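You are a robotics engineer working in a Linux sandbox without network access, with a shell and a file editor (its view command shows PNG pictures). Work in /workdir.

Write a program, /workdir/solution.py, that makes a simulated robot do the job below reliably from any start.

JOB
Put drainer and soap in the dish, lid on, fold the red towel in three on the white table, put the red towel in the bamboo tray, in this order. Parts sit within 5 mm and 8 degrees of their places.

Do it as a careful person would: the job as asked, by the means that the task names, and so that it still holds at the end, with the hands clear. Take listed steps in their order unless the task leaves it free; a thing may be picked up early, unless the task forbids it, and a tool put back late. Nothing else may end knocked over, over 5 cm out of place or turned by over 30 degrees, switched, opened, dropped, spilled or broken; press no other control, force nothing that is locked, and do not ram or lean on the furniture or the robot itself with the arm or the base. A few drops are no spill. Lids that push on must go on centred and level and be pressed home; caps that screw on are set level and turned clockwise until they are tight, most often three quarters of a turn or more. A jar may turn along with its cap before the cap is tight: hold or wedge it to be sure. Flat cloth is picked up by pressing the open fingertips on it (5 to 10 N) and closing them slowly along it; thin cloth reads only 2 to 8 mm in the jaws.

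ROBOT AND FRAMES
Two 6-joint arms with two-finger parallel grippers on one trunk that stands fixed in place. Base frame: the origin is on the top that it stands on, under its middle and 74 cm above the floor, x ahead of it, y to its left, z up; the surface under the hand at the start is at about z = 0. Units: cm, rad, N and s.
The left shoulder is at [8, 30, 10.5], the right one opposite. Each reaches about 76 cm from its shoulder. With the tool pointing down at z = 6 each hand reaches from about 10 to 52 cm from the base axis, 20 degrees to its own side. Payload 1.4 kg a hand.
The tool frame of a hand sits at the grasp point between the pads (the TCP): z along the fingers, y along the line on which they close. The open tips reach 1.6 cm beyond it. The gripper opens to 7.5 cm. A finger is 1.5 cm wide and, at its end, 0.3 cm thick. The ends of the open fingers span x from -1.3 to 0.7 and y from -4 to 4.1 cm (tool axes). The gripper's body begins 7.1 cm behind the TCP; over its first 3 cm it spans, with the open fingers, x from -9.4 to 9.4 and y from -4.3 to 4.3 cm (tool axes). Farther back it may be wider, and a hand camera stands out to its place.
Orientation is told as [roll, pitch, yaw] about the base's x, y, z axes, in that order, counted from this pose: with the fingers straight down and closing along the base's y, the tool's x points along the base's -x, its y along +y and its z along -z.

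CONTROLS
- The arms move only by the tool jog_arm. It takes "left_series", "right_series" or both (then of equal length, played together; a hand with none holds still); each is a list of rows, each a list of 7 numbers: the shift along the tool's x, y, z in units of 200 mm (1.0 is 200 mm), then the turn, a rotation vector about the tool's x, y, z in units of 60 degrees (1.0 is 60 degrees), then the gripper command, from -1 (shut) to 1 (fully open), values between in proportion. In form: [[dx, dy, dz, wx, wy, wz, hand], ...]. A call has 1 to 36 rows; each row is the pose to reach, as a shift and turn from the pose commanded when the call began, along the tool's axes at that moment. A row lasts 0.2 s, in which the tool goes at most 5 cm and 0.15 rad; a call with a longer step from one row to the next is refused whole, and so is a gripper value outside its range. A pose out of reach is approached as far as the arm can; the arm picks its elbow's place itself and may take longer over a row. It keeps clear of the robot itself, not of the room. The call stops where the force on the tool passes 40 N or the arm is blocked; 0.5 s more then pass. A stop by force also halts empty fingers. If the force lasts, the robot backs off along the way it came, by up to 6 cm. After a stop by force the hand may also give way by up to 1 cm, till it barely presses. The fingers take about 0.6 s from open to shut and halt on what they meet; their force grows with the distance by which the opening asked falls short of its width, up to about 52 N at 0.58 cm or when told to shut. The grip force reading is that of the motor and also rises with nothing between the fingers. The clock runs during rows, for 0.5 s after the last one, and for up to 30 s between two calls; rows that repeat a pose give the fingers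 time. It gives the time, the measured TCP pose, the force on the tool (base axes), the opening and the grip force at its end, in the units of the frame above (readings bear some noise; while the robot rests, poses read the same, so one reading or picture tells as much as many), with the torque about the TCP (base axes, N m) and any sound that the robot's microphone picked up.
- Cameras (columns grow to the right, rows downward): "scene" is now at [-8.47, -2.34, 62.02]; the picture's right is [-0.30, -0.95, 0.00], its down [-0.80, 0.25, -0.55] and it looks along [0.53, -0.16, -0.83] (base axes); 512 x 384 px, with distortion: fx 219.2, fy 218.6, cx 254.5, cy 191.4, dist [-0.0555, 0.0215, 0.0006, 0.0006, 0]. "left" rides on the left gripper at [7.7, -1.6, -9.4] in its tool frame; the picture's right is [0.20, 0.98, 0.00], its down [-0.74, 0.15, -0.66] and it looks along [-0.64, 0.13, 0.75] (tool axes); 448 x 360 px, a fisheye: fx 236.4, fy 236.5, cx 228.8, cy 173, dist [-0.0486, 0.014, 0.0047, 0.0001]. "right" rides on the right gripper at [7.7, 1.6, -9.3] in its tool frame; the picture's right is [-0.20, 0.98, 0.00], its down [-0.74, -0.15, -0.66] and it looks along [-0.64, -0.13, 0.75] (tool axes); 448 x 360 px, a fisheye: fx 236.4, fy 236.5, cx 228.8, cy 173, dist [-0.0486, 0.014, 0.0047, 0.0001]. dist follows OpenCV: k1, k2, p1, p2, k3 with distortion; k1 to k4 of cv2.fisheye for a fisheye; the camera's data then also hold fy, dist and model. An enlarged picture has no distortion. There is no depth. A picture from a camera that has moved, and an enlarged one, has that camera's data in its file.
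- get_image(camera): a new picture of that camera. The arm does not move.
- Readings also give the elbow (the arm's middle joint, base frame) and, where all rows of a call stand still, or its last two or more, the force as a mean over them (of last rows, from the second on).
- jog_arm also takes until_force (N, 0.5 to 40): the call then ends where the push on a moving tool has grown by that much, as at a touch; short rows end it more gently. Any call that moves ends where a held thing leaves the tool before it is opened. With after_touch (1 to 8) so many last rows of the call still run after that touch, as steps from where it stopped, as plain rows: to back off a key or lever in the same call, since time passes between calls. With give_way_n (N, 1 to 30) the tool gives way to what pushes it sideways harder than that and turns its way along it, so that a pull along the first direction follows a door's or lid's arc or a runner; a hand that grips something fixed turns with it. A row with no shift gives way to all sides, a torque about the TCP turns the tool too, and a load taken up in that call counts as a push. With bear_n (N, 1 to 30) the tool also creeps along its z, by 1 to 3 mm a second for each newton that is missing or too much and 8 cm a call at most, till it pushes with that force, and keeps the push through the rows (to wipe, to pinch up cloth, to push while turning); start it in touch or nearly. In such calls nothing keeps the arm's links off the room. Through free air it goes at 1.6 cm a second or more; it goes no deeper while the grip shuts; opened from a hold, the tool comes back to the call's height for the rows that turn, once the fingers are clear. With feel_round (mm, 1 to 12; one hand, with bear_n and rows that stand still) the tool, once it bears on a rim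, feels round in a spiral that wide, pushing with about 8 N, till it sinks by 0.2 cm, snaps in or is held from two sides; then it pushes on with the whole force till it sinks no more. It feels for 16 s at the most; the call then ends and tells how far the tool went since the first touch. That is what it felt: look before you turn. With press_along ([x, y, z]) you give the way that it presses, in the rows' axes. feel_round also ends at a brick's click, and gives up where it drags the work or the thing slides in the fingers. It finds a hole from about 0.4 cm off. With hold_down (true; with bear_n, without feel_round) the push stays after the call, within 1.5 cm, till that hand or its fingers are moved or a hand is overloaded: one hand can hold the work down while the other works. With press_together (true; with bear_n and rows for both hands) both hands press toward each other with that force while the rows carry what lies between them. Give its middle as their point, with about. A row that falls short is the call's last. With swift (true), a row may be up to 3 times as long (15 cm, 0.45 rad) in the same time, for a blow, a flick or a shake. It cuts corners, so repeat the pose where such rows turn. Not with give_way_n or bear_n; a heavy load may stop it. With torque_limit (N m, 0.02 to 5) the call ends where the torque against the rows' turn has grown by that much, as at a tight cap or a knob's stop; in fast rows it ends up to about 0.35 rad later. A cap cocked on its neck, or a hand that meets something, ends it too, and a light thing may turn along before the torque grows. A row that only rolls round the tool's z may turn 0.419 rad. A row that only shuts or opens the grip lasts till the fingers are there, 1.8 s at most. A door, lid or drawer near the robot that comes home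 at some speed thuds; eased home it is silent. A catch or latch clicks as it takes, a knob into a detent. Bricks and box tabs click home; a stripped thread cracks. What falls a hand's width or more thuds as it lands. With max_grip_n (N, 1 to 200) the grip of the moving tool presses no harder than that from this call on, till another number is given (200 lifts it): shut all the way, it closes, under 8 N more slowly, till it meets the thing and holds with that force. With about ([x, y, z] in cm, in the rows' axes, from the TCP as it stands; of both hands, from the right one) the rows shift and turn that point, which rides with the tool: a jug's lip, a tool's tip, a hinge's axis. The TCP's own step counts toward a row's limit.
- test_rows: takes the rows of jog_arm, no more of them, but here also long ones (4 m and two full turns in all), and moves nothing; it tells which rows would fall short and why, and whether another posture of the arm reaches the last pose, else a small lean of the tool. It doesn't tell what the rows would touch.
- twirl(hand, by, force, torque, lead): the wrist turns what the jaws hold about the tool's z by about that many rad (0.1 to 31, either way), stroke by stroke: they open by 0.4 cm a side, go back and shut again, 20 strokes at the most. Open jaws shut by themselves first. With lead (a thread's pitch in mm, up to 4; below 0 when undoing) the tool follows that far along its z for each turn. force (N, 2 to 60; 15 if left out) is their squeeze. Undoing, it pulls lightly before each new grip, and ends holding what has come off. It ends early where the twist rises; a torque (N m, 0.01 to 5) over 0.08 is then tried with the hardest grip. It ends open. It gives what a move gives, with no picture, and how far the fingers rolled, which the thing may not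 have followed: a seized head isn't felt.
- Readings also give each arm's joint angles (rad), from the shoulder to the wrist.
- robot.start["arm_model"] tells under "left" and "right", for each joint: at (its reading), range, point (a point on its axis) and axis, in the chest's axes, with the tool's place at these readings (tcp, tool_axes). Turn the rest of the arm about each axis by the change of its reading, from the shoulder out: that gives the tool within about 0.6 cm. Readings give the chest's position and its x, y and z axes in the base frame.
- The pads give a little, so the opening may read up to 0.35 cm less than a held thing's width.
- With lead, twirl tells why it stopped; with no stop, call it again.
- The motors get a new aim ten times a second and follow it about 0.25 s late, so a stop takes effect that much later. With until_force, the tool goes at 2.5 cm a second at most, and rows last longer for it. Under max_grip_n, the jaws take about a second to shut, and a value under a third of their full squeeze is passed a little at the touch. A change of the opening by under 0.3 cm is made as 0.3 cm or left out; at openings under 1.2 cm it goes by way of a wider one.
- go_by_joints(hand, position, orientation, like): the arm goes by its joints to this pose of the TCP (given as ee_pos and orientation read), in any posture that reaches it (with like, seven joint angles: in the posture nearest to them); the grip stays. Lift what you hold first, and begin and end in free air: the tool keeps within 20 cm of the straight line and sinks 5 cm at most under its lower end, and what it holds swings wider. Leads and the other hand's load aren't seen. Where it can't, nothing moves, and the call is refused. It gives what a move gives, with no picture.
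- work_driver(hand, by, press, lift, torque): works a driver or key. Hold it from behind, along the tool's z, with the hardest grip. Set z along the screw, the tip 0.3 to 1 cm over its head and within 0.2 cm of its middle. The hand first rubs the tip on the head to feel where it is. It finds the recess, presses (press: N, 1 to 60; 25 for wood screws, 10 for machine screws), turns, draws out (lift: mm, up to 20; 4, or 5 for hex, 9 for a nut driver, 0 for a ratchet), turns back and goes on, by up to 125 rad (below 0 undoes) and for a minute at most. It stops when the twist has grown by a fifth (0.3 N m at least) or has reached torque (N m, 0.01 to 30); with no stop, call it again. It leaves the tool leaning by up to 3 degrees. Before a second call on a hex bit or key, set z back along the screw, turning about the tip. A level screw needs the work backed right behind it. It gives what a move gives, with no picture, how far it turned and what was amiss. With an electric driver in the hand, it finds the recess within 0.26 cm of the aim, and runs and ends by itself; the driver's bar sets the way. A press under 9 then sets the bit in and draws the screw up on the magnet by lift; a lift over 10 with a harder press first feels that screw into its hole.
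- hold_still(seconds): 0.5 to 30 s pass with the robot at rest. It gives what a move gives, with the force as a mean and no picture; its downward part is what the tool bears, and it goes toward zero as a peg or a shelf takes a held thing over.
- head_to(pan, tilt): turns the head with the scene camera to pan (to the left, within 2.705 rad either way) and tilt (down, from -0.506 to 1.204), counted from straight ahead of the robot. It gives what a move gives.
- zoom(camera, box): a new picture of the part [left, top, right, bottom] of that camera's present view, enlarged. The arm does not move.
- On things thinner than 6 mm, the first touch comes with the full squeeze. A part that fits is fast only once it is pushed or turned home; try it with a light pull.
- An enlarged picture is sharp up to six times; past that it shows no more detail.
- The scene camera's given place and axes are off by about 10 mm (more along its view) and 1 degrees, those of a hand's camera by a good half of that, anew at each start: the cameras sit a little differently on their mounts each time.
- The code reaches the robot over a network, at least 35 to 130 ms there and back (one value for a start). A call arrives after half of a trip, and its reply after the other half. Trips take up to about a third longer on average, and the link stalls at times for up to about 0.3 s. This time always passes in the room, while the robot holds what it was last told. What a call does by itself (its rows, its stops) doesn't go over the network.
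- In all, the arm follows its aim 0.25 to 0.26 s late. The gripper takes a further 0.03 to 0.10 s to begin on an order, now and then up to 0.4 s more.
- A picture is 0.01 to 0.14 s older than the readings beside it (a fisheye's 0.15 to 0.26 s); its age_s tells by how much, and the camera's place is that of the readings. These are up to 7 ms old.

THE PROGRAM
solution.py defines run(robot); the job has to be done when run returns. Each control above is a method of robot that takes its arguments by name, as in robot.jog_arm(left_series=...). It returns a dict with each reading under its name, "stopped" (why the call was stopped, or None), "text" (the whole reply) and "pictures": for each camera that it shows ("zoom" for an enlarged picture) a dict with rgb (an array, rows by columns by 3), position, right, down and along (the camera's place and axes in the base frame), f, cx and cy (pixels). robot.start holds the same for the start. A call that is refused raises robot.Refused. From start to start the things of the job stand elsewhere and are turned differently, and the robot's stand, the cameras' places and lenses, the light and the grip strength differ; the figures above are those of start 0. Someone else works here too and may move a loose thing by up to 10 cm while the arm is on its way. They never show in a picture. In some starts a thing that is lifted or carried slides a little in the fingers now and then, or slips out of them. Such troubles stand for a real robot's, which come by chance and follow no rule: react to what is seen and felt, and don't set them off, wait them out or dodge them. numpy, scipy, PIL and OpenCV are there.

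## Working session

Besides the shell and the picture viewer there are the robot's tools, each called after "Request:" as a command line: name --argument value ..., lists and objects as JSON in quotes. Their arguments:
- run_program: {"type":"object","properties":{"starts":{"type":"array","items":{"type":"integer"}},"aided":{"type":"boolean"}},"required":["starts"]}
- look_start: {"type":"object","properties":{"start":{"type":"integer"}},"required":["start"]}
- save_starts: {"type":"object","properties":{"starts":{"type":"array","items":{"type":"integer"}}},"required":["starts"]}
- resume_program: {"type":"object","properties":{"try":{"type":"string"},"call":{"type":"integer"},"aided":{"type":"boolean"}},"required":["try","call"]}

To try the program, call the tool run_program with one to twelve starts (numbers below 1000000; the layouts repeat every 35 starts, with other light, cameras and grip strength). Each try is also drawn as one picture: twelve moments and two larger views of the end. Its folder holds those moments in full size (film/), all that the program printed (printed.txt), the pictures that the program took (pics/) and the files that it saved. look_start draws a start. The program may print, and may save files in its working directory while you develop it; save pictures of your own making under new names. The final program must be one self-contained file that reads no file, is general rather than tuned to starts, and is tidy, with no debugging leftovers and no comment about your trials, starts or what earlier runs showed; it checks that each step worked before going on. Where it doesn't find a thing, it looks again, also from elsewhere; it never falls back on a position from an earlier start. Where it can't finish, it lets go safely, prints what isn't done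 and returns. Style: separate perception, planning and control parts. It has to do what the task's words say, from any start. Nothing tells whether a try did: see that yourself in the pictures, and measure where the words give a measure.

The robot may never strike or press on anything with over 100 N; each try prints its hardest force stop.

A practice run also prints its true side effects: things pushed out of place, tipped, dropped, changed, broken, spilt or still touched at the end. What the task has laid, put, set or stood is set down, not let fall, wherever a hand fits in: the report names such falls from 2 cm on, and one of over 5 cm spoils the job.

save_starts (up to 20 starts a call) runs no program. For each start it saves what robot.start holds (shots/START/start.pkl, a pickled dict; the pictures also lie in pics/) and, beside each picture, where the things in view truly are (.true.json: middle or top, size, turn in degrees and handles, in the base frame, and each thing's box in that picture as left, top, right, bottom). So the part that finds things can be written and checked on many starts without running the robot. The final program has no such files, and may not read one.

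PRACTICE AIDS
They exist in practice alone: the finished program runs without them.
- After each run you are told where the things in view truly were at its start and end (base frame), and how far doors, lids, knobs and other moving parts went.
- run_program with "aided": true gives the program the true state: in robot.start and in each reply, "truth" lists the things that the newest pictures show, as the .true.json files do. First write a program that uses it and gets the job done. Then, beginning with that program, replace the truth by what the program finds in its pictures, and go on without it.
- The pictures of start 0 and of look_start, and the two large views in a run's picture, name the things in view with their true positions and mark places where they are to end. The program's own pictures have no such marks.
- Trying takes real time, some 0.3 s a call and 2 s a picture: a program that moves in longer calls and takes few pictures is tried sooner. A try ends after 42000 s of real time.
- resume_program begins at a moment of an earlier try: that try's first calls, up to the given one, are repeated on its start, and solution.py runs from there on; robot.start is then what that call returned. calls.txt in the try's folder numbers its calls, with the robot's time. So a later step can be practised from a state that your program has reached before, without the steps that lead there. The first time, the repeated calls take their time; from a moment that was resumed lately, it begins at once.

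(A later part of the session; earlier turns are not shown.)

```bash
cd /workdir/dev && cat src/45_towel.py src/50_plan.py src/60_job.py
```

```text
# ======================================================================================================================
# Perception: the towel
# ======================================================================================================================

CLOTH = 0.3
WIDTH, LENGTH = 30.0, 45.3


def cloth_map(view, grid, height):
    """For points of a level plane: 1 where the picture shows the towel, -1 where something bright, else 0."""
    red = colour_mask(view.rgb, "red")
    brightness = view.rgb.max(-1)
    limit = np.where(ndimage.maximum_filter(view.hidden | np.zeros_like(red), 41), 0.3, 0.15)
    unknown = ndimage.binary_dilation(~red & (brightness < limit * np.percentile(brightness, 90)), iterations=1)
    signs = np.where(red, 1.0, np.where(unknown, 0.0, -1.0)).astype(np.float32)
    points = at_height(grid, height)
    return sample(signs, view.project(points)) * view.sees(points).astype(np.float32)


def find_corner(view, guess, inward, height=CLOTH, reach=3.0):
    """The towel's corner near a guess: its tip, the heading that halves it and how well a wedge fits there (0 to 1)."""
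    radius = 3.2

    def best_wedge(centre, reach, step, middles, spreads):
        grid, offsets = square_grid(centre, reach + radius, step), square_grid((0, 0), radius, step)
        signs, out = cloth_map(view, grid, height), np.linalg.norm(offsets, axis=-1)
        fits = []
        for middle, spread in itertools.product(middles, spreads):
            beyond = np.abs(wrap(heading(offsets) - middle)) - spread
            band = (out < radius) & (out * np.sin(np.minimum(np.abs(beyond), np.pi / 2)) < 0.9)
            inside, outside = band & (beyond < 0), band & (beyond > 0)
            wedge = (inside / inside.sum() - outside / outside.sum()).astype(np.float32) / 2
            _, score, _, (column, row) = cv2.minMaxLoc(cv2.matchTemplate(signs, wedge, cv2.TM_CCORR))
            fits.append((grid[row + len(offsets) // 2, column + len(offsets) // 2], middle, score))
        return max(fits, key=lambda fit: fit[2])

    tip, middle, _ = best_wedge(guess, reach, 0.2, inward + np.radians(np.arange(-36, 37, 9)), np.radians([38, 45]))
    return best_wedge(tip, 0.6, 0.1, middle + np.radians([-6, -3, 0, 3, 6]), np.radians([36, 41, 45, 50]))


@dataclass
class Corner:
    """A point of the towel's outline that juts out. `inward` halves it; `quality` is 1 for a flat, square corner."""
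    tip: np.ndarray
    inward: float
    quality: float = 1.0
    index: int = 0


class Towel:
    """The lying towel as one picture shows it: its outline (anticlockwise, in even steps) and its corners."""

    STEP, GRAIN = 0.5, 0.25

    def __init__(self, view, near, height=CLOTH):
        grid = square_grid(near, 40, self.GRAIN)
        red = ndimage.binary_fill_holes(ndimage.binary_closing(cloth_map(view, grid, height) > 0, iterations=2))
        contours, _ = cv2.findContours(ndimage.binary_opening(red).astype(np.uint8), cv2.RETR_EXTERNAL, cv2.CHAIN_APPROX_NONE)
        contour = max(contours, key=cv2.contourArea, default=None)
        self.area = 0.0 if contour is None else cv2.contourArea(contour) * self.GRAIN ** 2
        if self.area < 60:
            raise Failed("the towel does not show")
        cells = ndimage.gaussian_filter1d(contour[::-1, 0].astype(float), 1.0, axis=0, mode="wrap")
        length = np.append(0, np.cumsum(np.linalg.norm(np.diff(cells, axis=0), axis=1))) * self.GRAIN
        cells = np.stack([np.interp(np.arange(0, length[-1], self.STEP), length, column) for column in cells.T], 1)
        self.outline = grid[0, 0] + cells * self.GRAIN
        self.middle = grid[red].mean(0)
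        inner = ndimage.binary_erosion(red, iterations=3)
        shade = np.log(sample(view.rgb[..., 0].copy(), view.project(at_height(grid, height))) + 0.03)
        slope = ndimage.gaussian_gradient_magnitude(shade, 1.0) / self.GRAIN
        self.inside, self.creases = grid[inner], np.clip(slope[inner] / 0.3, 0, 1)
        self.corners = self.find_corners()

    def creased(self, points, reach):
        """How creased the cloth is within reach of these points, from 0 to 1."""
        near = distance(self.inside[:, None], np.reshape(points, (-1, 2))).min(1) < reach
        return self.creases[near].mean() if near.any() else 1.0

    def stretch(self, first, last):
        """The part of the outline that leads from one index to another."""
        return self.outline[(first + np.arange((last - first) % len(self.outline) + 1)) % len(self.outline)]

    def find_corners(self, span=8):
        ahead, behind = (unit(np.roll(self.outline, by, 0) - self.outline) for by in (-span, span))
        angle = (heading(behind) - heading(ahead)) % (2 * np.pi)
        corners = []
        for index in np.flatnonzero((angle == ndimage.minimum_filter1d(angle, 2 * span, mode="wrap")) & (angle < 2.5)):
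            sides = self.stretch(index + 2, index + span), self.stretch(index - span, index - 2)[::-1]
            first, second = (heading(side[-1] - side[0]) for side in sides)
            spread, tip = (second - first) % (2 * np.pi), self.outline[index]
            flaws = [(spread - np.pi / 2) / 0.7, (angle[index] - spread) / 0.6, self.creased(tip, 4.5) / 0.6]
            corners.append(Corner(tip, heading(ahead[index]) + angle[index] / 2, np.exp(-np.dot(flaws, flaws)), index))
        return corners

    def corners_clear_of(self, places):
        """The corners that lie well away from the line between two places, or from one."""
        line = np.linspace(places[0], places[-1], 9) if places else []
        return [corner for corner in self.corners if all(distance(corner.tip, point) > 12 for point in line)]

    def likely_edges(self, corners):
        """Pairs of these corners that may be the two ends of a short edge, the likeliest first."""
        rated = []
        for first, second in itertools.permutations(corners, 2):
            edge, apart = self.stretch(first.index, second.index), distance(first.tip, second.tip)
            if 13 < apart < WIDTH + 3 and len(edge) < len(self.outline) / 2:
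                score = first.quality + second.quality + max(first.quality, second.quality) + 2 * apart / WIDTH
                score -= 2 * self.creased(edge[::4], 3.0) + max(len(edge) * self.STEP - WIDTH - 3, 0) / 6
                rated.append((score, first, second))
        return [pair for _, *pair in sorted(rated, key=lambda entry: -entry[0])]

    def open_edges(self):
        """The short edges that lie straight and flat with both their corners."""
        edges = []
        for first, second in self.likely_edges(self.corners):
            along = unit(second.tip - first.tip)
            bow = np.abs((self.stretch(first.index, second.index) - first.tip) @ normal(along)).max()
            skew = max(abs(wrap(first.inward - heading(along) - np.pi / 4)), abs(wrap(second.inward - heading(-along) + np.pi / 4)))
            if distance(first.tip, second.tip) > WIDTH - 2.6 and bow < 2.0 and skew < 0.3 and min(first.quality, second.quality) > 0.6:
                edges.append((first, second))
        return edges

    def box(self):
        """The least rectangle round the towel: its middle, the heading of its length, its length and its width."""
        middle, size, degrees = cv2.minAreaRect(self.outline.astype(np.float32))
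        return np.array(middle), np.radians(degrees) + (size[0] < size[1]) * np.pi / 2, max(size), min(size)

    def is_stack(self, leeway=1.0):
        _, _, length, width = self.box()
        flaws = (length - WIDTH - 1) / 3.5, (width - LENGTH / 3 - 2) / 3.5, (1 - self.area / (length * width)) / 0.17
        return np.abs(flaws).max() < leeway

    def outside(self, tray):
        """The share of the towel that lies outside the tray."""
        local = placed(at_height(self.inside, 0.0), inverted(tray))[:, :2]
        return np.any(np.abs(local) > TRAY.half, 1).mean()


def seen_twice(near, near_eye, far, far_eye, highest):
    """Where a point is that a near and a far camera place differently on the table, since it stands up from there."""
    near_slope, far_slope = ((place - eye[:2]) / eye[2] for place, eye in ((near, near_eye), (far, far_eye)))
    apart = near_slope - far_slope
    return near - near_slope * np.clip((near - far) @ apart / (apart @ apart + 0.16), 0, highest)


def find_end(view, end, reach=3.0):
    """The middle of the folded towel's end in a hand's picture, and how clearly it shows (0 to 1)."""
    ahead, across = np.meshgrid(np.arange(-reach - 1, reach + 1.01, 0.1), np.arange(-2.5, 2.6, 0.25))
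    signs = cloth_map(view, at_site(np.append(end.tip, end.inward + np.pi), ahead, across), 0.5)
    profile = signs.sum(0) / (np.abs(signs).sum(0) + 1)
    fall = np.convolve(profile, np.append(-np.ones(10), np.ones(10)) / 20, "valid")
    return end.tip - (ahead[0, 10 + fall.argmax()] - 0.05) * direction(end.inward), fall.max()


def lower_edge(view, site, reach):
    """The site of the edge that trails on the table under the hanging towel, or None if it does not lie straight."""
    found = [find_corner(view, at_site(site, 0, SIDE[hand] * WIDTH / 2), site[2] - SIDE[hand] * np.pi / 4, reach=reach) for hand in HANDS]
    (left, _, left_score), (right, _, right_score) = found
    note('lower edge', site, site_between(left, right), distance(left, right), left_score, right_score)
    straight = min(left_score, right_score) > 0.78 and abs(distance(left, right) - WIDTH + 0.5) < 2.2
    return site_between(left, right) if straight else None


# ======================================================================================================================
# Planning
# ======================================================================================================================

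class Obstacles:
    """What stands on the table, as upright blocks: x, y, yaw, half length, half width, corner radius and height."""

    def __init__(self, scene, without=()):
        rows = [(*xy, 0, 6, 6, 6, 12) for xy in scene.clutter]
        rows += [(x, y, 0, 1.3, 1.3, 1.3, z) for x, y, z in scene.cloth]
        for shape, pose in scene.poses.items():
            if shape not in without:
                x, y, z = pose[0]
                rows.append((x, y, yaw_of(pose), *shape.half, 0.2 * shape.half.min(), z + shape.points[:, 2].max()))
                rows.append((x, y, 0, 1, 1, 1, z + shape.height))
        along = scene.table[1][:2, 0]
        along = along * np.sign(along @ (scene.poses[TRAY][0] - scene.table[0])[:2] if TRAY in scene.poses else along[1])
        rows.append((*(scene.table[0][:2] + along * (TABLE_HALF[0] + 50)), heading(along), 51, 150, 1, 200))
        self.blocks = np.array(rows, float)

    def gap(self, centres, radii):
        """The least gap between the blocks and a set of spheres, or each of an array of such sets."""
        x, y, yaw, half_length, half_width, radius, height = self.blocks.T
        dx, dy = centres[..., :1] - x, centres[..., 1:2] - y
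        along = np.abs(dx * np.cos(yaw) + dy * np.sin(yaw)) - half_length + radius
        across = np.abs(dy * np.cos(yaw) - dx * np.sin(yaw)) - half_width + radius
        side = np.hypot(np.maximum(along, 0), np.maximum(across, 0)) + np.minimum(np.maximum(along, across), 0) - radius
        top = centres[..., 2:] - height
        apart = np.hypot(np.maximum(side, 0), np.maximum(top, 0)) + np.minimum(np.maximum(side, top), 0)
        return (apart.min(-1) - radii).min(-1)

    def arm_gap(self, hand, joints, opening):
        """The least gap between an arm and the blocks, the robot itself or, but for the fingers, the table."""
        centres, radii = arm_spheres(hand, joints, opening)
        table = (centres[..., 7:-6, 2] - radii[7:-6]).min(-1)
        return np.minimum(np.minimum(self.gap(centres[..., 7:, :], radii[7:]), table), own_gap((centres, radii)))

    def clearance(self, hand, poses, opening, room=0.08):
        """The arm's least gap for each of an array of tool poses; negative for those that are out of reach."""
        joints = inverse(hand, *poses)
        in_reach, gaps = joint_room(joints) > room, np.full(joints.shape[:-1], -1.0)
        gaps[in_reach] = self.arm_gap(hand, joints[in_reach], opening)
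        return gaps


def other_hand(hand):
    return HANDS[1 - HANDS.index(hand)]


RAISED = np.array([PARKED[1:5], [0.0, 1.45, 1.2, np.pi / 2], [0.45, 1.1, 0.95, np.pi / 2]])


def joint_path(hand, start, goal, opening, obstacles, other):
    """The shortest roomy one of a few ways through free air, else the roomiest, as closely spaced joint angles; or None."""
    def vias(joints):
        above = [reaching(hand, raised(forward(hand, joints), by), 0.6) for by in (5, 12)]
        return [via for via in above if via is not None] + [np.array([joints[0], *high, joints[5]]) for high in RAISED]

    ways = [[start, *first, *second, goal] for first in [[], *zip(vias(start))] for second in [[], *zip(vias(goal))]]
    best = (-2.0, None)
    for way in sorted(ways, key=lambda way: np.linalg.norm(np.diff(way, axis=0), axis=1).sum()):
        path = np.vstack([start, resample(way, (np.abs(np.diff(way, axis=0)).max(1) / 0.04).astype(int) + 1)])
        spheres = arm_spheres(hand, path, opening)
        tips = spheres[0][:, -2:]
        gaps = np.min([obstacles.arm_gap(hand, path, opening), sphere_gap(spheres, other), tips[..., 2].min(1)], 0)
        gone = np.append(0, np.cumsum(np.linalg.norm(np.diff(tips[:, 0], axis=0), axis=1)))
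        wanted = np.minimum(np.minimum(gaps[0] + 0.15 * gone, gaps[-1] + 0.15 * (gone[-1] - gone)) - 0.4, 2.5)
        best = max(best, ((gaps - wanted).min(), path), key=lambda option: option[0])
        if best[0] >= 0:
            break
    return best[1]


def rows_needed(hand, path):
    """For each point of a path of joint angles, how many rows it takes to get there."""
    tcps, rots = forward(hand, path)
    turns = np.linalg.norm(rotation_vector(np.swapaxes(rots[:-1], 1, 2) @ rots[1:]), axis=1)
    shifts = np.linalg.norm(np.diff(tcps, axis=0), axis=1)
    return np.append(0, np.cumsum(np.maximum(np.maximum(turns / Arms.ROW_TURN, shifts / Arms.ROW_SHIFT), 1e-6))) * 1.06


def spread_over(hand, path, count):
    """So many points of a path of joint angles, equally far apart in rows."""
    rows = rows_needed(hand, path)
    return np.stack([np.interp(np.linspace(0, rows[-1], count + 1)[1:], rows, column) for column in path.T], 1)


def resample(corners, counts):
    """Points along a polyline, so many to each leg; the first corner is left out."""
    corners = np.array(corners, float)
    return np.concatenate([np.linspace(a, b, n + 1)[1:] for a, b, n in zip(corners, corners[1:], counts)])




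# ======================================================================================================================
# The job: getting about and looking round
# ======================================================================================================================

class Workplace:
    """The robot at its table: moves the hands through free air and keeps the scene up to date."""
< truncated lines 264-292 >
... self.arms.follow(poses):
            raise Failed("an arm was stopped on its way")

    def travel(self, hand, joints, opening, scene=None):
        """Takes an empty hand to these joint angles, round all that is known to be in the way."""
        if joints is None or joint_room(joints) < 0:
            raise Failed(f"the {hand} hand cannot reach its aim")
        if self.arms.lag(hand) > 2.5:
            note('LAG', hand, self.arms.lag(hand))
            self.arms.resync(hand, self.arms.joints(hand))
        start, other = inverse(hand, *self.arms.aim[hand]), other_hand(hand)
        start = self.arms.joints(hand) if joint_room(start) < -0.05 else start
        if np.abs(joints - start).max() > 0.03:
            path = joint_path(hand, start, joints, opening, Obstacles(scene or self.scene),
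                              arm_spheres(other, self.arms.joints(other), OPEN))
            if path is None:
                raise Failed(f"the {hand} arm finds no free way")
            self.play({hand: path}, opening)

    def park(self, swing=0.0):
        """Draws the arms back, swung outward by this angle, the one that is farther from there first."""
        goal = PARKED - [swing, 0, 0, 0, 0, 0]
        for hand in sorted(HANDS, key=lambda hand: -np.abs(self.arms.joints(hand) - goal).sum()):
            self.travel(hand, goal, OPEN)

    def viewpoints(self):
        """Brings one camera after another into place: the head's past the arms, then those of the hands."""
        for swing, pan in ((0.0, 0.0), (0.9, 0.0), (-0.5, 0.0), (0.9, -0.6), (0.9, 0.6)):
            self.park(swing)
            self.turn_head(pan)
            yield "scene"
        for hand, swing in itertools.product(HANDS[::-1], (0.8, 0.0, -0.8)):
            self.park()
            self.travel(hand, LOOKOUT - [swing, 0, 0, 0, 0, 0], OPEN)
            yield hand

    def survey(self, needed, optional=()):
        """Finds the towel and these things, the needed ones from as many viewpoints as it takes."""
        missing = [shape for shape in THINGS if shape in (*needed, *optional)]
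        for count, camera in enumerate(self.viewpoints()):
            whole = self.eyes.look(camera)
            for shape in list(missing):
                pose = find_thing(self.eyes, camera, whole, shape, self.scene)
                if pose is not None:
                    self.scene.poses[shape] = pose
                    missing.remove(shape)
            if count == 0:
                self.scene.cloth = cloth_points(whole, self.scene.table)
                self.scene.clutter = find_clutter(whole, self.scene)
            if not set(missing) & set(needed):
                return
        raise Failed(f"the {missing[0].name} is nowhere to be seen")


# ======================================================================================================================
# The job: the soap dish
# ======================================================================================================================

class Assembly:
    """Puts the drainer, the soap and the lid in their places."""

    ORDER = (DRAINER, SOAP, LID)
    GRIP_FORCE = 25

    def __init__(self, workplace):
        self.place, self.arms, self.eyes = workplace, workplace.arms, workplace.eyes
        self.held, self.misses = None, 0

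    def run(self):
        """Moves one part after another until both a hand's camera and the head's show them all in their places."""
        scene, seated = self.place.scene, 0
        for _ in range(24):
            shape = next((later for later in self.ORDER[:seated:-1] if scene.on_dish(later)), self.ORDER[seated])
            try:
                error = self.move(shape, shape is self.ORDER[seated] and not scene.on_dish(LID))
            except Failed as reason:
                note('failed', reason)
                error = self.let_go()
            self.look()
            note('seat error', shape.name, scene.seat_error(shape), error, truth_error(shape))
            if error is not None and self.close_enough((error + scene.seat_error(shape)) / 2, 0.42):
                seated += 1
            while not all(self.close_enough(scene.seat_error(part), 0.9) for part in self.ORDER[:seated]) and not scene.on_dish(LID):
                seated -= 1
            if seated == len(self.ORDER):
                return
        raise Failed(f"the {self.ORDER[seated].name} is not in its place")

    def look(self):
        """Finds the dish and those parts that no other one covers."""
        self.place.survey((LID,), (DISH,))
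        if not self.place.scene.on_dish(LID):
            self.place.survey((SOAP, DISH), (DRAINER,))
            if not self.place.scene.on_dish(SOAP):
                self.place.survey((DRAINER,))

    @staticmethod
    def close_enough(error, limit):
        return np.linalg.norm(error[:2]) < limit and abs(error[2]) < limit / 4

    def move(self, shape, into_dish):
        """Takes a part to the dish or to a spare place. If it now sits in the dish, tells how far off it is."""
        scene = self.place.scene
        free = shape is LID or (self.misses < 3 and (scene.in_dish(shape) or not scene.on_dish(shape)))
        transfer = free and plan_transfer(shape, scene, into_dish)
        if not transfer:
            return self.make_room(shape)
        note('plan', shape.name, transfer.hand, np.arccos(-transfer.grip[1][2, 2]), transfer.width, transfer.into_dish)
        dish = self.preview(transfer) if shape is LID and transfer.into_dish else None
        self.take(shape, transfer)
        return self.seat(shape, dish) if transfer.into_dish else self.set_aside(shape, transfer.goal)

    def make_room(self, shape):
        """For a part that can't be moved as things stand: takes the lid out of the way, or draws the part into the clear."""
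        scene, self.misses = self.place.scene, 0
        if shape is LID:
            raise Failed("no hand can move the lid")
        if distance(scene.poses[LID][0], scene.poses[DISH][0]) < 12.5 and (scene.in_dish(shape) or room_round(shape, scene) > 2.5):
            self.move(LID, False)
        else:
            self.nudge(shape, *plan_nudge(shape, scene))

    def nudge(self, shape, hand, rot, shift):
        """Presses the shut fingers on the part and draws it along."""
        scene = self.place.scene
        note('nudge', shape.name, hand, np.arccos(-rot[2, 2]), shift)
        touching = tcp_for(raised(scene.poses[shape], shape.height)[0], rot), rot
        self.place.travel(hand, inverse(hand, *raised(touching, HOVER)), OPEN)
        seen = fit_by_hand(self.eyes.look(hand), shape, scene.poses, 2.0, ASKEW, sure=0.3)
        touching = tcp_for(placed(shape.height * UP, seen), rot), rot
        self.arms.set_jaws([hand], 0.0)
        self.arms.settle({hand: raised(touching, 0.8)}, shift=1.0)
        path = [within_reach(hand, (touching[0] + share * (shift - 0.5 * UP), rot)) for share in np.linspace(0, 1.3, 6)]
        self.arms.follow({hand: [pressing(hand, pose, 7.0) for pose in path[:1] + path]}, shift=0.8)
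        note('nudged', self.arms.pose(hand)[0] - touching[0], self.arms.reading[hand + '_wrist_force'])
        self.arms.settle({hand: within_reach(hand, raised(self.arms.pose(hand), HOVER))}, shift=1.5)

    def preview(self, transfer):
        """The dish as the hand sees it from where it will hold the lid, which then hides most of it."""
        hand, scene = transfer.hand, transfer.scene
        high, low = (compose((at_height(transfer.goal[0], height), transfer.goal[1]), transfer.grip)
                     for height in (HANDLING[LID].over_dish, ABOVE_RIM))
        self.place.travel(hand, inverse(hand, *high), OPEN, scene)
        self.arms.settle({hand: low})
        return fit_by_hand(self.eyes.look(hand), DISH, scene.poses, 2.0)

    def take(self, shape, transfer):
        """Grips the part where the hand's camera shows it, and lifts it."""
        hand, poses, start = transfer.hand, dict(transfer.scene.poses), transfer.scene.poses[shape]
        self.misses += 1
        if transfer.scene.in_dish(shape):
            transfer.grip = raised(transfer.grip, max(ABOVE_RIM - lowest_tip(compose(start, transfer.grip)), 0))
        self.place.travel(hand, reaching(hand, raised(compose(start, transfer.grip), HOVER), 0.3), OPEN, transfer.scene)
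        self.straddle(transfer, poses)
        self.arms.set_jaws([hand], 0.0, max_grip_n=self.GRIP_FORCE)
        self.held = transfer
        if not self.holding():
            self.release()
            raise Failed(f"the fingers did not close on the {shape.name}")
        near_dish, self.misses = distance(start[0], poses[DISH][0]) < 12, 0
        height = HANDLING[shape].over_dish if near_dish else HANDLING[shape].carry_height
        self.arms.settle({hand: raised(self.arms.pose(hand), height - start[0][2])})
        transfer.grip = compose(inverted(self.in_hand(shape, self.eyes.look(hand), poses[DISH])), self.arms.pose(hand))

    def straddle(self, transfer, poses):
        """Centres the open fingers over the part by the hand's camera, and lowers them to either side of it."""
        shape, hand, trim = transfer.shape, transfer.hand, np.zeros(3)
        spread = ASKEW if transfer.scene.on_dish(shape) else IN_AIR
        for count in range(6):
            poses[shape] = fit_by_hand(self.eyes.look(hand), shape, poses, 0.0 if count else 2.0, spread)
            goal = compose(poses[shape], transfer.grip)
            sideways = at_height(goal[0] - self.arms.pose(hand)[0], 0.0) @ goal[1][:, 1]
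            if count and abs(sideways) < 0.22 * (transfer.opening - transfer.width):
                break
            trim = self.arms.approach(hand, (*raised(goal, 1.8), transfer.opening), trim, shift=2.0)
        for _ in range(3):
            trim = self.arms.approach(hand, goal, trim, shift=2.0)
            miss = np.linalg.norm(self.arms.pose(hand)[0] - goal[0])
            note('at grip', self.arms.pose(hand)[0] - goal[0], count)
            if miss < 0.45:
                break
        if miss > 0.9:
            self.arms.settle({hand: within_reach(hand, raised(self.arms.pose(hand), HOVER))})
            raise Failed(f"the fingers do not get round the {shape.name}")

    def holding(self):
        note('width', self.arms.width(self.held.hand), self.arms.reading[self.held.hand + '_gripper_force'])
        return abs(self.arms.width(self.held.hand) - self.held.width) < 0.7

    def held_pose(self):
        return compose(self.arms.pose(self.held.hand), inverted(self.held.grip))

    def in_hand(self, shape, view, dish):
        """Where the picture shows the part that is in the fingers."""
        if not self.holding():
            raise Failed(f"the {shape.name} has slipped")
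        return fit_by_hand(view, shape, {**self.held.scene.poses, shape: self.held_pose(), DISH: dish}, 0.0, IN_HAND)

    def carry(self, shape, goal):
        held = self.held
        path = carry_path(shape, held.hand, held.grip, self.held_pose(), goal, held.scene, most_lean=0.12)
        if path is None:
            raise Failed(f"there is no way to carry the {shape.name}")
        if not self.arms.follow({held.hand: path}, shift=3.0):
            raise Failed(f"carrying the {shape.name} was cut short")

    def seat(self, shape, previewed):
        """Carries the part over the dish, lines it up by the hand's camera, sets it down and looks how it sits."""
        transfer, handling = self.held, HANDLING[shape]
        hand, dish = transfer.hand, previewed or transfer.scene.poses[DISH]
        self.carry(shape, (at_height(transfer.goal[0], handling.over_dish), transfer.goal[1]))
        stage, trim = 0, np.zeros(3)
        for count in range(16):
            view = self.eyes.look(hand)
            part = self.in_hand(shape, view, dish)
            dish = fit_by_hand(view, DISH, {DISH: previewed or dish, shape: part}, 0.0 if count or previewed else 1.6,
                               REVISITED if previewed else NEXT_SIGHT if count else FIRST_SIGHT)
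            tool, off = self.arms.pose(hand), distance(compose(inverted(dish), part)[0], (0, 0))
            note('relative', compose(inverted(dish), part)[0], np.degrees(wrap(yaw_of(part) - yaw_of(dish), np.pi)), 'true', truth_error(shape))
            stage = stage + 1 if off < (0.5, 0.2, 0.2)[stage] + 0.015 * count else 0
            if stage == 3:
                break
            bottom = max(SEAT[shape] - 0.05, ABOVE_RIM - lowest_tip(compose(inverted(part), tool)))
            goal = lined_up(tool, part, dish, (handling.last_check + 1.0, handling.last_check, bottom)[stage])
            trim = self.arms.approach(hand, goal, trim * [1, 1, stage < 2], shift=0.8)
        else:
            raise Failed(f"the {shape.name} cannot be lined up")
        if shape is LID:
            self.rock(hand, goal)
        self.release()
        self.place.scene.poses[shape] = transfer.goal
        return seating_error(self.eyes.look(hand), shape, dish)

    def rock(self, hand, pose):
        """Presses lightly and goes round in a small circle, so that the lid finds its way over the rim."""
        middle, rot = pressing(hand, forward(hand, reaching(hand, pose, 0.16)), 2.5)
        ring = 0.42 * at_height(direction(np.arange(0, 7.1, 0.785)), 0)
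        self.arms.follow({hand: self.arms.leading(hand, [within_reach(hand, (middle + step, rot)) for step in (0, *ring, 0)])})

    def set_aside(self, shape, goal):
        self.carry(shape, (at_height(goal[0], HANDLING[shape].carry_height), goal[1]))
        self.arms.settle({self.held.hand: compose(raised(goal, -0.3), self.held.grip)}, shift=1.0)
        self.release()
        self.place.scene.poses[shape] = goal

    def release(self):
        """Opens the fingers and lifts them; where something keeps them from opening, tries again a little higher."""
        hand, self.held = self.held.hand, None
        opening = min(self.arms.width(hand) + 1.9, OPEN)
        for _ in range(4):
            self.arms.set_jaws([hand], opening)
            if self.arms.width(hand) > opening - 0.7:
                break
            note('blocked', self.arms.width(hand))
            self.arms.set_jaws([hand], 0.0)
            self.arms.settle({hand: raised(self.arms.pose(hand), 0.35)})
        self.arms.settle({hand: raised(self.arms.pose(hand), HOVER)}, shift=1.5, max_grip_n=200)

    def let_go(self):
        """After a mishap: sets down what is still in the fingers, on a free place nearby."""
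        if self.held and self.arms.width(self.held.hand) > 1.0:
            shape, now = self.held.shape, self.held_pose()
            scene = replace(self.held.scene, poses={**self.held.scene.poses, shape: now})
            for xy in spare_places(shape, scene, now[0])[:20]:
                try:
                    return self.set_aside(shape, standing(xy, yaw_of(now)))
                except Failed:
                    continue
        if self.held:
            self.release()
```

```bash
cd /workdir/dev && cat spy.py exp/p4.py sum.sh; ls -d ../*033* ../*/033* 2>/dev/null | head -20
```

```text
import os, pickle, time
class Spy:
    """dev only: logs every call."""
    def __init__(s, robot):
        s._r = robot; s.start = robot.start; s.Refused = robot.Refused; s.log = []; s.last = robot.start; s.t0 = time.time(); s.t = robot.start['time']
        s.out = open('out.txt', 'w'); s.truths = {t['name']: t for t in robot.start.get('truth', [])}
        global SPY; SPY = s
    def __getattr__(s, name):
        f = getattr(s._r, name)
        def g(**kw):
            r = f(**kw); s.last = r; s.t = r.get('time', s.t)
            for t in r.get('truth', []): s.truths[t['name']] = t
            s.log.append((len(s.log) + 1, name, kw, {**r, 'pictures': {c: {**p, 'rgb': cv2.imencode('.jpg', p['rgb'], [cv2.IMWRITE_JPEG_QUALITY, 93, cv2.IMWRITE_JPEG_SAMPLING_FACTOR, cv2.IMWRITE_JPEG_SAMPLING_FACTOR_444])[1]} for c, p in r.get('pictures', {}).items()}}))
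            odd = [l for l in r['text'].split('\n') if 'out of reach' in l]
            if r.get('stopped') or odd: note('!', name, (r.get('stopped') or '')[:110], odd or '')
            return r
        return g
    def save(s): pickle.dump((s.start, s.log), open('log.pkl', 'wb'))
    def truth(s, key): return next((t for n, t in s.truths.items() if key in n), None)
SPY = None
def _fmt(a):
    if isinstance(a, np.ndarray): return str(np.round(a, 2).tolist()).replace(' ', '')
    if isinstance(a, (float, np.floating)): return '%.2f' % a
    if isinstance(a, dict): return '{' + ','.join(f'{k}:{_fmt(v)}' for k, v in a.items()) + '}'
    if isinstance(a, (list, tuple)): return '[' + ','.join(_fmt(v) for v in a) + ']'
    return str(a)
def note(*a):
    if SPY is None: print(*map(_fmt, a)); return
    print(len(SPY.log), '%.0fs/%.0f' % (SPY.t, time.time() - SPY.t0), *map(_fmt, a), file=SPY.out, flush=True)
def start_number(): return int(os.getcwd().split('start')[-1].split('_')[0])
def guarded(f):
    def run(robot):
        import traceback
        robot = Spy(robot)
        try: f(robot)
        except Exception as e: note('CRASH' if not isinstance(e, Failed) else 'FAILED', traceback.format_exc()[-700:])
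        finally: robot.save()
    return run
def keep_fit(view, shape, pose, hidden):
    im = np.ascontiguousarray((np.clip(view.rgb, 0, 1) * 255).astype(np.uint8)[..., ::-1]); hid = view.hidden | hidden
    im[hid] = im[hid] * 0.7 + np.array([60, 0, 0]); im = cv2.resize(im, None, fx=1.5, fy=1.5, interpolation=cv2.INTER_CUBIC)
    for p in view.project(placed(outline(view, shape, pose), pose)) * 1.5 + 0.25:
        if np.all(np.abs(p) < 3000): cv2.circle(im, tuple((p * 16).astype(int).tolist()), 16, (0, 0, 255), -1, cv2.LINE_AA, 4)
    cv2.imwrite(f'{len(SPY.log):03d}_{shape.name}.jpg', im, [cv2.IMWRITE_JPEG_QUALITY, 80])
def true_thing(shape):
    key = {'soap': 'soap bar'}.get(shape.name, shape.name)
    return next((t for n, t in SPY.truths.items() if key in n and 'inside' not in n and 'goal' not in n), None)
def truth_error(shape):
    t, d = true_thing(shape), true_thing(DISH)
    if t is None or d is None: return None
    e = (np.array(t['centre']) - d['centre']) @ turn_about(2, np.radians(d['yaw']))
    return [*e[:2], t['centre'][2] - shape.height / 2, wrap(t['yaw'] - d['yaw'], 180), t['tilt']]
def _u8(view): return np.ascontiguousarray((np.clip(view.rgb, 0, 1) * 255).astype(np.uint8)[..., ::-1])
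def _save(tag, im): cv2.imwrite(f'{len(SPY.log):03d}_{tag}.jpg', im, [cv2.IMWRITE_JPEG_QUALITY, 85])
def towel_truth(tag):
    t = SPY.truth('towel')
    if t: note('T', tag, np.round(t['own_corners'], 1), t['lies_open'], t['top_z'])
def keep_towel(view, towel):
    im = _u8(view)
    for c in towel.corners:
        p = view.project(at_height(c.tip - 1.5 * direction(c.inward), 0.3)).astype(int); cv2.putText(im, '%d' % (c.quality * 100), (int(p[0]) - 8, int(p[1]) + 4), 0, 0.5, (255, 0, 0), 1)
    for e in towel.likely_edges(towel.corners)[:1]: cv2.polylines(im, [view.project(at_height([c.tip for c in e], 0.3)).astype(np.int32)], False, (0, 255, 255), 1, cv2.LINE_AA)
    _save('towel', im); note('towel', towel.box(), towel.area, len(towel.open_edges()), towel.is_stack()); towel_truth('look')
def keep_hands(eyes, hands, tag):
    for h in hands: _save(f'{tag}_{h}', _u8(eyes.look(h)))
def keep_scene(eyes, site, tag):
    if not hasattr(keep_scene, 'whole'): keep_scene.whole = eyes.look('scene')
    P = [at_height(at_site(site, a, b), 0) for a in (-15, 15) for b in (-18, 18)] + [eyes.arms.pose(h)[0] for h in HANDS if eyes.arms.opening[h] < 1]
    _save(tag, _u8(eyes.enlarge('scene', keep_scene.whole, np.array(P)))); towel_truth(tag)
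@guarded
def run(robot):
    place=Workplace(robot); place.begin(); place.survey(THINGS); Assembly(place).run(); F = Folding(place, Sliding(place)); n = start_number(); r = np.random.default_rng(n)
    towel = F.look(); slide = plan_clearing(F.scene)
    if slide: F.sliding.slide(*slide); towel = F.look()
    edges = towel.likely_edges(towel.corners)[1:]; cs = towel.corners
    move = (n % 2 and plan_spread([edges[k] for k in r.permutation(len(edges))], F.scene)) or plan_tug([cs[r.integers(len(cs))]], F.scene) or plan_tug(cs, F.scene)
    try: F.take(move); F.stroke(move.site, SPREAD if len(move.pinches) > 1 else TUG); F.release(0.0)
    except Failed as e: note('failed', e); F.let_go()
    for k in range(6):
        try:
            towel = F.look()
            if towel.open_edges(): return note('OPEN after', k)
            if k < 5: F.advance(towel)
        except Failed as e: note('failed', e); F.let_go()
#!/bin/bash
# sum.sh RUN PATTERN [N]
for d in $(ls -d /workdir/runs/$1_start* | sort -t t -k 3 -n); do echo "== ${d##*start} $(tail -1 $d/out.txt | cut -d' ' -f1,2)"; grep -E "$2" $d/out.txt | cut -c1-${W:-170} | head -${3:-12}; done
../runs/033_start100
../runs/033_start102
../runs/033_start104
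../runs/033_start81
../runs/033_start86
../runs/033_start88
../runs/033_start90
../runs/033_start93
../runs/033_start95
../runs/033_start97
../runs/033_start98
../runs/033_start99
```

```bash
cd /workdir/dev && sed -n 1,40p src/60_job.py; for s in 98 102; do echo == $s; grep -vE ' T |relative|width|at grip|flat|seat error|plan ' ../runs/033_start$s/out.txt | cut -c1-230 | head -60; done
```

```text
# ======================================================================================================================
# The job: getting about and looking round
# ======================================================================================================================

class Workplace:
    """The robot at its table: moves the hands through free air and keeps the scene up to date."""

    HEAD_TILT = 1.0

    def __init__(self, robot):
        self.arms = Arms(robot)
        self.eyes = Eyes(self.arms)
        self.scene = None
        self.pan = None

    def begin(self):
        """Draws both arms back, sets the scene camera right and finds the table."""
        self.play({hand: np.linspace(self.arms.joints(hand), PARKED, 30) for hand in HANDS}, OPEN)
        self.turn_head(0.0)
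        if not self.eyes.calibrate_scene():
            self.eyes.calibrate_scene()
        self.scene = Scene(find_table(self.eyes.look("scene")))
        note('table', self.scene.table[0], np.degrees(yaw_of(self.scene.table)), self.eyes.correction['scene'])

    def turn_head(self, pan):
        if pan != self.pan:
            self.arms.call("head_to", pan=pan, tilt=self.HEAD_TILT)
            self.pan = pan

    def play(self, paths, opening):
        """Moves the arms together along paths of joint angles."""
        count = int(max(rows_needed(hand, path)[-1] for hand, path in paths.items())) + 1
        poses = {hand: [(*forward(hand, joints), opening) for joints in spread_over(hand, path, count)]
                 for hand, path in paths.items()}
        if not self.arms.follow(poses):
            raise Failed("an arm was stopped on its way")

    def travel(self, hand, joints, opening, scene=None):
== 98
6 4s/10 table [27.41,23.72,0.0] 59.00 [-0.79,0.23,0.94,-0.01,0.0,-0.01]
8 4s/13 found tray 0.90 [47.43,56.39,0.0]
10 4s/16 found dish 0.82 [23.29,-22.47,0.0]
11 4s/17 found lid 1.00 [12.3,-8.99,-0.0]
12 4s/18 found soap 1.00 [15.53,3.0,0.0]
13 4s/19 found drainer 0.99 [34.08,-9.94,-0.0]
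15 12s/25 fit drainer 1.00 1.00 [-0.36,-1.28,-0.37] [-2.39,3.81,2.4]
17 13s/26 fit drainer 1.00 1.00 [0.19,0.06,0.1] [-0.68,0.32,0.09]
21 17s/37 fit drainer 0.94 0.67 [0.15,-0.03,0.3] [-0.85,-0.61,0.01]
23 23s/45 fit drainer 0.90 0.66 [-0.01,0.04,0.01] [-0.07,0.17,-0.21]
23 23s/45 fit dish 0.98 0.68 [0.44,-1.32,0.26] [-2.13,-0.0,2.77]
25 24s/48 fit drainer 0.90 0.66 [0.04,0.03,0.03] [-0.37,0.01,-0.35]
25 24s/48 fit dish 1.00 0.56 [-0.18,-0.0,-0.07] [0.24,0.12,-0.96]
27 26s/51 fit drainer 0.95 0.59 [-0.01,0.04,-0.02] [0.16,0.08,-0.33]
27 26s/51 fit dish 1.00 0.66 [0.02,0.28,-0.07] [-0.26,0.47,0.52]
29 27s/54 fit drainer 0.90 0.66 [-0.03,-0.0,0.05] [-0.39,0.1,-0.36]
29 27s/54 fit dish 1.00 0.58 [-0.07,-0.18,0.09] [-0.33,0.06,0.04]
31 29s/57 fit drainer 0.94 0.67 [0.0,0.05,0.01] [-0.05,-0.0,-0.37]
31 29s/57 fit dish 1.00 0.66 [0.15,0.13,-0.09] [-0.19,0.36,0.02]
33 30s/59 fit drainer 0.96 0.50 [-0.02,0.0,0.08] [-0.27,-0.02,-0.21]
33 30s/59 fit dish 1.00 0.67 [0.08,0.12,-0.04] [-0.34,0.3,-0.07]
36 32s/63 fit drainer 0.98 1.00 [-0.66,-0.39,0.03] [-2.74,0.54,-0.38]
36 32s/63 fit dish 1.00 0.93 [-0.77,-0.29,0.05] [-0.28,0.09,0.31]
36 32s/63 SITS drainer [-0.1,-0.1,0.57] 2.49 true [-0.09,-0.11,0.65,0.00,0]
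40 36s/69 found dish 0.96 [22.75,-22.42,0.0]
41 36s/70 found lid 1.00 [12.3,-8.99,-0.0]
44 36s/72 found dish 0.76 [22.73,-22.42,0.0]
45 36s/73 found soap 1.00 [15.51,2.99,0.0]
46 36s/74 found drainer 0.95 [22.84,-22.56,0.6]
48 36s/76 found drainer 0.96 [22.85,-22.59,0.6]
50 42s/81 fit soap 0.00 1.00 [-2.0,-2.0,0.0] [0.0,0.0,-5.73]
50 42s/81 failed the soap is not where it should be
54 46s/87 found dish 0.97 [22.76,-22.43,0.0]
55 46s/88 found lid 1.00 [12.3,-8.99,-0.0]
58 46s/90 found dish 0.94 [22.76,-22.42,0.0]
60 46s/92 found soap 1.00 [21.09,0.85,0.0]
61 46s/92 found drainer 0.94 [22.86,-22.58,0.6]
63 46s/94 found drainer 0.95 [22.86,-22.57,0.6]
65 52s/98 fit soap 1.00 1.00 [0.96,-1.84,0.13] [-2.78,-0.54,2.78]
67 53s/101 fit soap 1.00 1.00 [0.1,0.12,-0.08] [-0.78,0.79,-0.35]
71 58s/108 fit soap 1.00 0.64 [-0.12,-0.1,0.11] [-1.25,-0.08,0.37]
73 62s/115 fit soap 1.00 0.43 [0.05,0.05,-0.03] [0.08,0.06,-0.24]
73 62s/115 fit dish 1.00 0.66 [0.42,-1.38,0.22] [-2.78,-0.05,2.21]
75 63s/118 fit soap 1.00 0.46 [0.04,0.04,-0.03] [0.64,0.08,-0.31]
75 63s/118 fit dish 1.00 0.74 [-0.2,-0.01,-0.13] [-0.31,0.45,-0.17]
77 64s/122 fit soap 1.00 0.41 [0.06,0.02,-0.03] [-0.08,-0.26,-0.89]
77 64s/122 fit dish 1.00 0.73 [0.11,0.21,-0.01] [-0.39,0.31,0.3]
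79 66s/125 fit soap 1.00 0.44 [0.06,0.06,-0.07] [0.34,0.03,-0.24]
79 66s/125 fit dish 1.00 0.74 [-0.07,-0.12,0.04] [-0.3,0.08,0.13]
81 67s/128 fit soap 1.00 0.39 [0.02,0.05,-0.06] [-0.09,-0.18,-0.82]
81 67s/128 fit dish 1.00 0.73 [0.08,0.05,-0.01] [-0.14,0.19,-0.41]
83 68s/131 fit soap 1.00 0.36 [0.04,0.06,-0.06] [0.28,0.28,-0.47]
83 68s/131 fit dish 1.00 0.73 [0.07,0.05,0.06] [-0.23,0.09,0.05]
86 71s/135 fit soap 1.00 0.67 [-0.39,-0.25,-0.2] [0.84,1.32,1.85]
86 71s/135 fit dish 1.00 0.85 [-0.25,-0.28,-0.0] [-0.03,0.1,0.17]
86 71s/135 SITS soap [0.04,0.14,1.7] 1.38 true [-0.11,0.19,1.95,2.00,0]
91 75s/142 found dish 0.88 [22.74,-22.43,0.0]
93 75s/144 found lid 1.00 [11.59,-10.77,0.0]
95 75s/145 found dish 0.91 [22.74,-22.43,0.0]
96 75s/146 found soap 0.97 [22.54,-22.55,1.9]
== 102
6 4s/15 table [28.72,6.66,0.0] 85.00 [0.21,-0.38,-0.7,0.0,-0.01,-0.02]
8 4s/18 found tray 0.98 [37.43,39.43,-0.0]
10 4s/20 found dish 1.00 [36.0,-27.75,-0.0]
11 4s/21 found lid 1.00 [21.04,-15.29,0.0]
12 4s/21 found soap 1.00 [35.5,-14.27,0.0]
13 4s/22 found drainer 0.90 [54.25,-23.51,-0.0]
15 11s/27 fit drainer 0.96 1.00 [0.19,-0.13,-0.26] [-1.99,0.91,2.07]
17 12s/29 fit drainer 1.00 1.00 [0.04,0.01,-0.03] [-0.15,0.06,-0.07]
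21 17s/36 fit drainer 0.99 0.72 [0.19,0.04,0.14] [-0.27,-0.06,-0.35]
23 20s/42 fit drainer 0.93 0.61 [-0.02,0.01,-0.02] [0.37,0.48,0.05]
23 20s/42 fit dish 1.00 0.64 [0.02,-0.24,-0.16] [-1.55,0.71,1.18]
25 21s/45 fit drainer 0.96 0.52 [-0.07,0.01,-0.0] [0.44,0.74,-0.01]
25 21s/45 fit dish 1.00 0.64 [-0.01,0.1,-0.02] [-0.43,0.25,0.0]
27 22s/48 fit drainer 0.96 0.57 [-0.03,0.06,0.02] [0.34,0.44,0.13]
27 22s/48 fit dish 0.95 0.60 [-0.02,0.2,0.07] [-0.33,0.4,0.5]
29 24s/51 fit drainer 1.00 0.52 [-0.02,0.04,-0.02] [0.46,0.38,-0.08]
29 24s/51 fit dish 1.00 0.66 [0.02,-0.09,-0.08] [-0.08,0.04,-0.29]
31 25s/54 fit drainer 0.97 0.38 [0.01,-0.03,-0.07] [0.46,0.29,0.02]
31 25s/54 fit dish 1.00 0.73 [0.02,-0.04,-0.03] [0.03,0.39,-0.07]
34 28s/58 fit drainer 0.98 0.68 [-0.17,-0.29,0.2] [1.21,0.02,0.77]
34 28s/58 fit dish 1.00 0.71 [0.01,-0.35,0.17] [-0.01,-0.26,0.51]
34 28s/58 SITS drainer [-0.18,0.07,0.63] 1.24 true [-0.09,0.11,0.65,0.00,0]
37 30s/63 found dish 1.00 [36.01,-27.98,-0.0]
38 30s/64 found lid 0.98 [21.04,-15.3,0.0]
40 30s/65 found dish 0.99 [36.02,-27.98,-0.0]
41 30s/66 found soap 1.00 [35.49,-14.27,0.0]
42 30s/67 found drainer 0.94 [35.84,-27.85,0.6]
44 30s/68 found drainer 0.97 [35.85,-27.84,0.6]
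46 34s/73 fit soap 1.00 1.00 [0.09,-0.3,-0.04] [0.63,-1.0,2.76]
48 36s/76 fit soap 1.00 1.00 [0.18,0.02,-0.05] [-0.37,0.04,0.03]
52 40s/83 fit soap 1.00 0.61 [0.13,0.03,0.3] [-1.26,0.59,-0.34]
54 43s/89 fit soap 1.00 0.38 [0.03,-0.03,-0.03] [0.0,0.12,0.02]
54 43s/89 fit dish 0.96 0.72 [-0.1,-0.12,0.02] [-0.91,0.83,1.31]
56 44s/92 fit soap 1.00 0.34 [0.02,-0.01,-0.03] [0.04,0.27,0.18]
56 44s/92 fit dish 0.97 0.70 [0.03,-0.01,-0.02] [-0.45,0.37,0.21]
58 45s/95 fit soap 0.97 0.31 [0.11,-0.08,-0.07] [0.21,0.68,0.13]
58 45s/96 fit dish 1.00 0.68 [-0.04,0.16,-0.0] [-0.54,0.35,0.25]
61 48s/100 fit soap 1.00 0.51 [-0.09,-0.22,-0.04] [1.08,0.38,-1.36]
61 48s/100 fit dish 1.00 0.78 [-0.1,-0.11,0.02] [-0.0,0.01,-0.17]
61 48s/100 SITS soap [0.0,-0.11,1.84] 1.18 true [-0.10,0.01,1.95,-1.00,0]
64 50s/105 found dish 1.00 [36.02,-27.98,-0.0]
65 50s/106 found lid 1.00 [21.04,-15.29,0.0]
67 50s/108 found dish 0.99 [36.0,-27.98,-0.0]
68 50s/108 found soap 1.00 [35.89,-27.99,1.9]
69 50s/109 found drainer 0.97 [35.88,-27.88,0.6]
72 56s/117 fit dish 0.99 0.79 [-0.19,-0.1,-0.08] [-1.46,1.78,1.81]
74 59s/121 fit lid 1.00 0.76 [0.54,-0.5,0.06] [-1.52,0.35,1.98]
76 60s/123 fit lid 1.00 0.64 [0.06,-0.0,0.04] [-0.24,0.56,-0.56]
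80 64s/130 fit lid 1.00 0.53 [0.08,0.1,0.18] [0.7,-0.59,0.86]
82 67s/137 fit lid 1.00 0.45 [0.07,-0.03,-0.02] [0.28,0.06,0.16]
82 67s/137 fit dish 1.00 0.28 [-0.19,-0.21,0.01] [-0.0,0.01,-0.72]
84 69s/140 fit lid 1.00 0.41 [0.05,-0.06,-0.03] [0.26,0.0,0.08]
84 69s/141 fit dish 1.00 0.24 [-0.05,-0.14,-0.0] [0.0,-0.0,-0.28]
86 70s/145 fit lid 1.00 0.35 [-0.11,-0.08,-0.11] [0.21,1.05,0.52]
86 70s/145 fit dish 1.00 0.12 [0.0,0.0,0.0] [-0.0,0.0,-0.13]
90 76s/160 fit lid 1.00 0.40 [-0.31,-0.31,-0.06] [0.22,-0.32,-0.39]
90 76s/160 fit dish 1.00 0.03 [-0.08,-0.12,-0.0] [0.0,-0.0,0.1]
90 76s/160 SITS lid [-0.35,-0.26,0.42] 0.39 true [-0.21,-0.08,0.55,-1.00,0]
93 78s/165 found dish 0.98 [35.91,-27.99,-0.0]
94 78s/166 found lid 1.00 [35.7,-28.02,0.5]
```

```bash
cd /workdir/dev && for s in 98 102; do echo == $s; grep -E 'pinch|failed| ! |spread site|lifted|LAG' ../runs/033_start$s/out.txt | cut -c1-260 | head -24; done; echo == 97; grep -E 'pinch|failed| ! |spread site|lifted|LAG' ../runs/033_start97/out.txt | cut -c1-260 | head -20
```

```text
== 98
50 42s/81 failed the soap is not where it should be
177 167s/316 spread site [42.0,6.0,-0.52] 0.31
177 167s/317 spread site [42.0,6.0,-0.52] 0.31
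177 167s/318 pinch left [52.11,12.51] 0.31 0.36
184 182s/352 lifted {left:0.54}
200 205s/464 spread site [42.0,6.0,-0.52] 0.31
200 205s/465 spread site [42.0,6.0,-0.52] 0.31
200 205s/465 spread site [42.0,6.0,-0.52] 0.31
200 205s/467 pinch left [52.58,-2.84] 0.61 1.05
207 221s/515 lifted {left:0.50}
222 243s/642 spread site [42.0,6.0,-0.52] 0.31
222 243s/643 spread site [42.0,6.0,-0.52] 0.31
222 243s/651 pinch left [39.86,-3.76] 0.41 0.55
223 257s/676 pinch right [19.54,7.74] 0.31 0.82
224 262s/689 ! jog_arm  [right hand out of reach, approached as far as the arm can: row 24 (row 24: the arm would meet the other arm; short by 2.4 cm and 0.052 rad)]
225 263s/691 ! jog_arm  [right hand out of reach, approached as far as the arm can: row 1 (row 1: the arm would meet the other arm; short by 3.4 cm and 0.087 rad)]
225 263s/691 failed an arm was stopped on its way
232 271s/714 spread site [42.0,6.0,-0.52] 0.31
232 271s/715 spread site [42.0,6.0,-0.52] 0.31
232 271s/724 pinch left [39.85,-3.76] 0.41 0.55
233 284s/747 pinch right [19.52,7.76] 0.31 0.81
234 290s/761 ! jog_arm  [right hand out of reach, approached as far as the arm can: row 24 (row 24: the arm would meet the other arm; short by 3.0 cm and 0.07 rad)]
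234 290s/761 failed an arm was stopped on its way
241 298s/786 spread site [42.0,6.0,-0.52] 0.31
== 102
99 78s/171 spread site [46.0,0.0,0.0] 0.13
99 78s/172 spread site [46.0,0.0,0.0] 0.13
99 78s/174 pinch left [47.35,11.89] 0.09 0.09
106 96s/215 lifted {left:0.44}
122 119s/296 spread site [46.0,0.0,0.0] 0.13
122 119s/297 spread site [46.0,0.0,0.0] 0.13
122 119s/299 pinch left [47.93,0.59] 0.51 0.87
123 127s/308 pinch right [52.63,-9.85] 0.41 1.06
132 139s/356 lifted {left:0.44,right:0.32}
150 165s/480 spread site [46.0,0.0,0.0] 0.13
150 165s/481 spread site [46.0,0.0,0.0] 0.13
150 165s/484 pinch left [43.59,0.72] 0.70 1.51
151 174s/495 pinch right [43.37,-10.0] 0.41 0.96
160 185s/537 lifted {left:0.24,right:0.36}
167 200s/622 ! jog_arm stopped in row 21 (right hand): the force on the tool passed its limit at 40 N (the readings are from after th 
168 200s/623 failed the towel has slipped or caught
168 200s/624 spread site [46.0,0.0,0.0] 0.13
171 213s/691 ! jog_arm stopped in row 19 (right hand): the force on the tool passed its limit at 42 N (the readings are from after th 
174 226s/762 ! jog_arm stopped in row 15 (right hand): the force on the tool passed its limit at 45 N (the readings are from after th 
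177 238s/847 ! jog_arm stopped in row 19 (left hand): the force on the tool passed its limit at 40 N (the readings are from after the 
180 252s/932 ! jog_arm stopped in row 14 (right hand): the force on the tool passed its limit at 40 N (the readings are from after th 
181 256s/960 ! jog_arm stopped in row 12 (right hand): the force on the tool passed its limit at 44 N (the readings are from after th 
182 262s/990 ! jog_arm stopped in row 13 (left hand): the force on the tool passed its limit at 40 N (the readings are from after the 
185 273s/1057 ! jog_arm stopped in row 17 (right hand): the force on the tool passed its limit at 43 N (the readings are from after th 
== 97
16 12s/27 failed the drainer is not where it should be
127 101s/188 spread site [46.0,0.0,0.0] 0.13
144 121s/222 spread site [46.0,0.0,0.0] 0.13
144 121s/224 pinch left [32.22,7.48] 0.51 0.78
145 129s/231 pinch right [21.07,3.56] 0.51 0.87
150 136s/250 ! jog_arm  [right hand out of reach, approached as far as the arm can: row 9 (row 9: the arm would meet the robot's body; short by 0.8 cm and 0.017 rad)]
151 136s/254 ! jog_arm  [right hand out of reach, approached as far as the arm can: row 1 (row 1: the arm would meet the robot's body; short by 3.1 cm and 0.07 rad)]
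155 140s/282 lifted {left:0.43,right:0.25}
167 161s/399 LAG left 4.69
174 168s/414 spread site [46.0,0.0,0.0] 0.13
174 168s/415 spread site [46.0,0.0,0.0] 0.13
174 168s/416 spread site [46.0,0.0,0.0] 0.13
174 168s/417 pinch left [36.7,4.81] 0.09 0.05
181 182s/448 lifted {left:0.40}
196 202s/539 spread site [46.0,0.0,0.0] 0.13
196 202s/539 spread site [46.0,0.0,0.0] 0.13
196 202s/540 spread site [46.0,0.0,0.0] 0.13
196 202s/542 pinch left [48.97,2.75] 0.41 0.64
203 221s/610 lifted {left:0.83}
218 241s/699 spread site [46.0,0.0,0.0] 0.13
```

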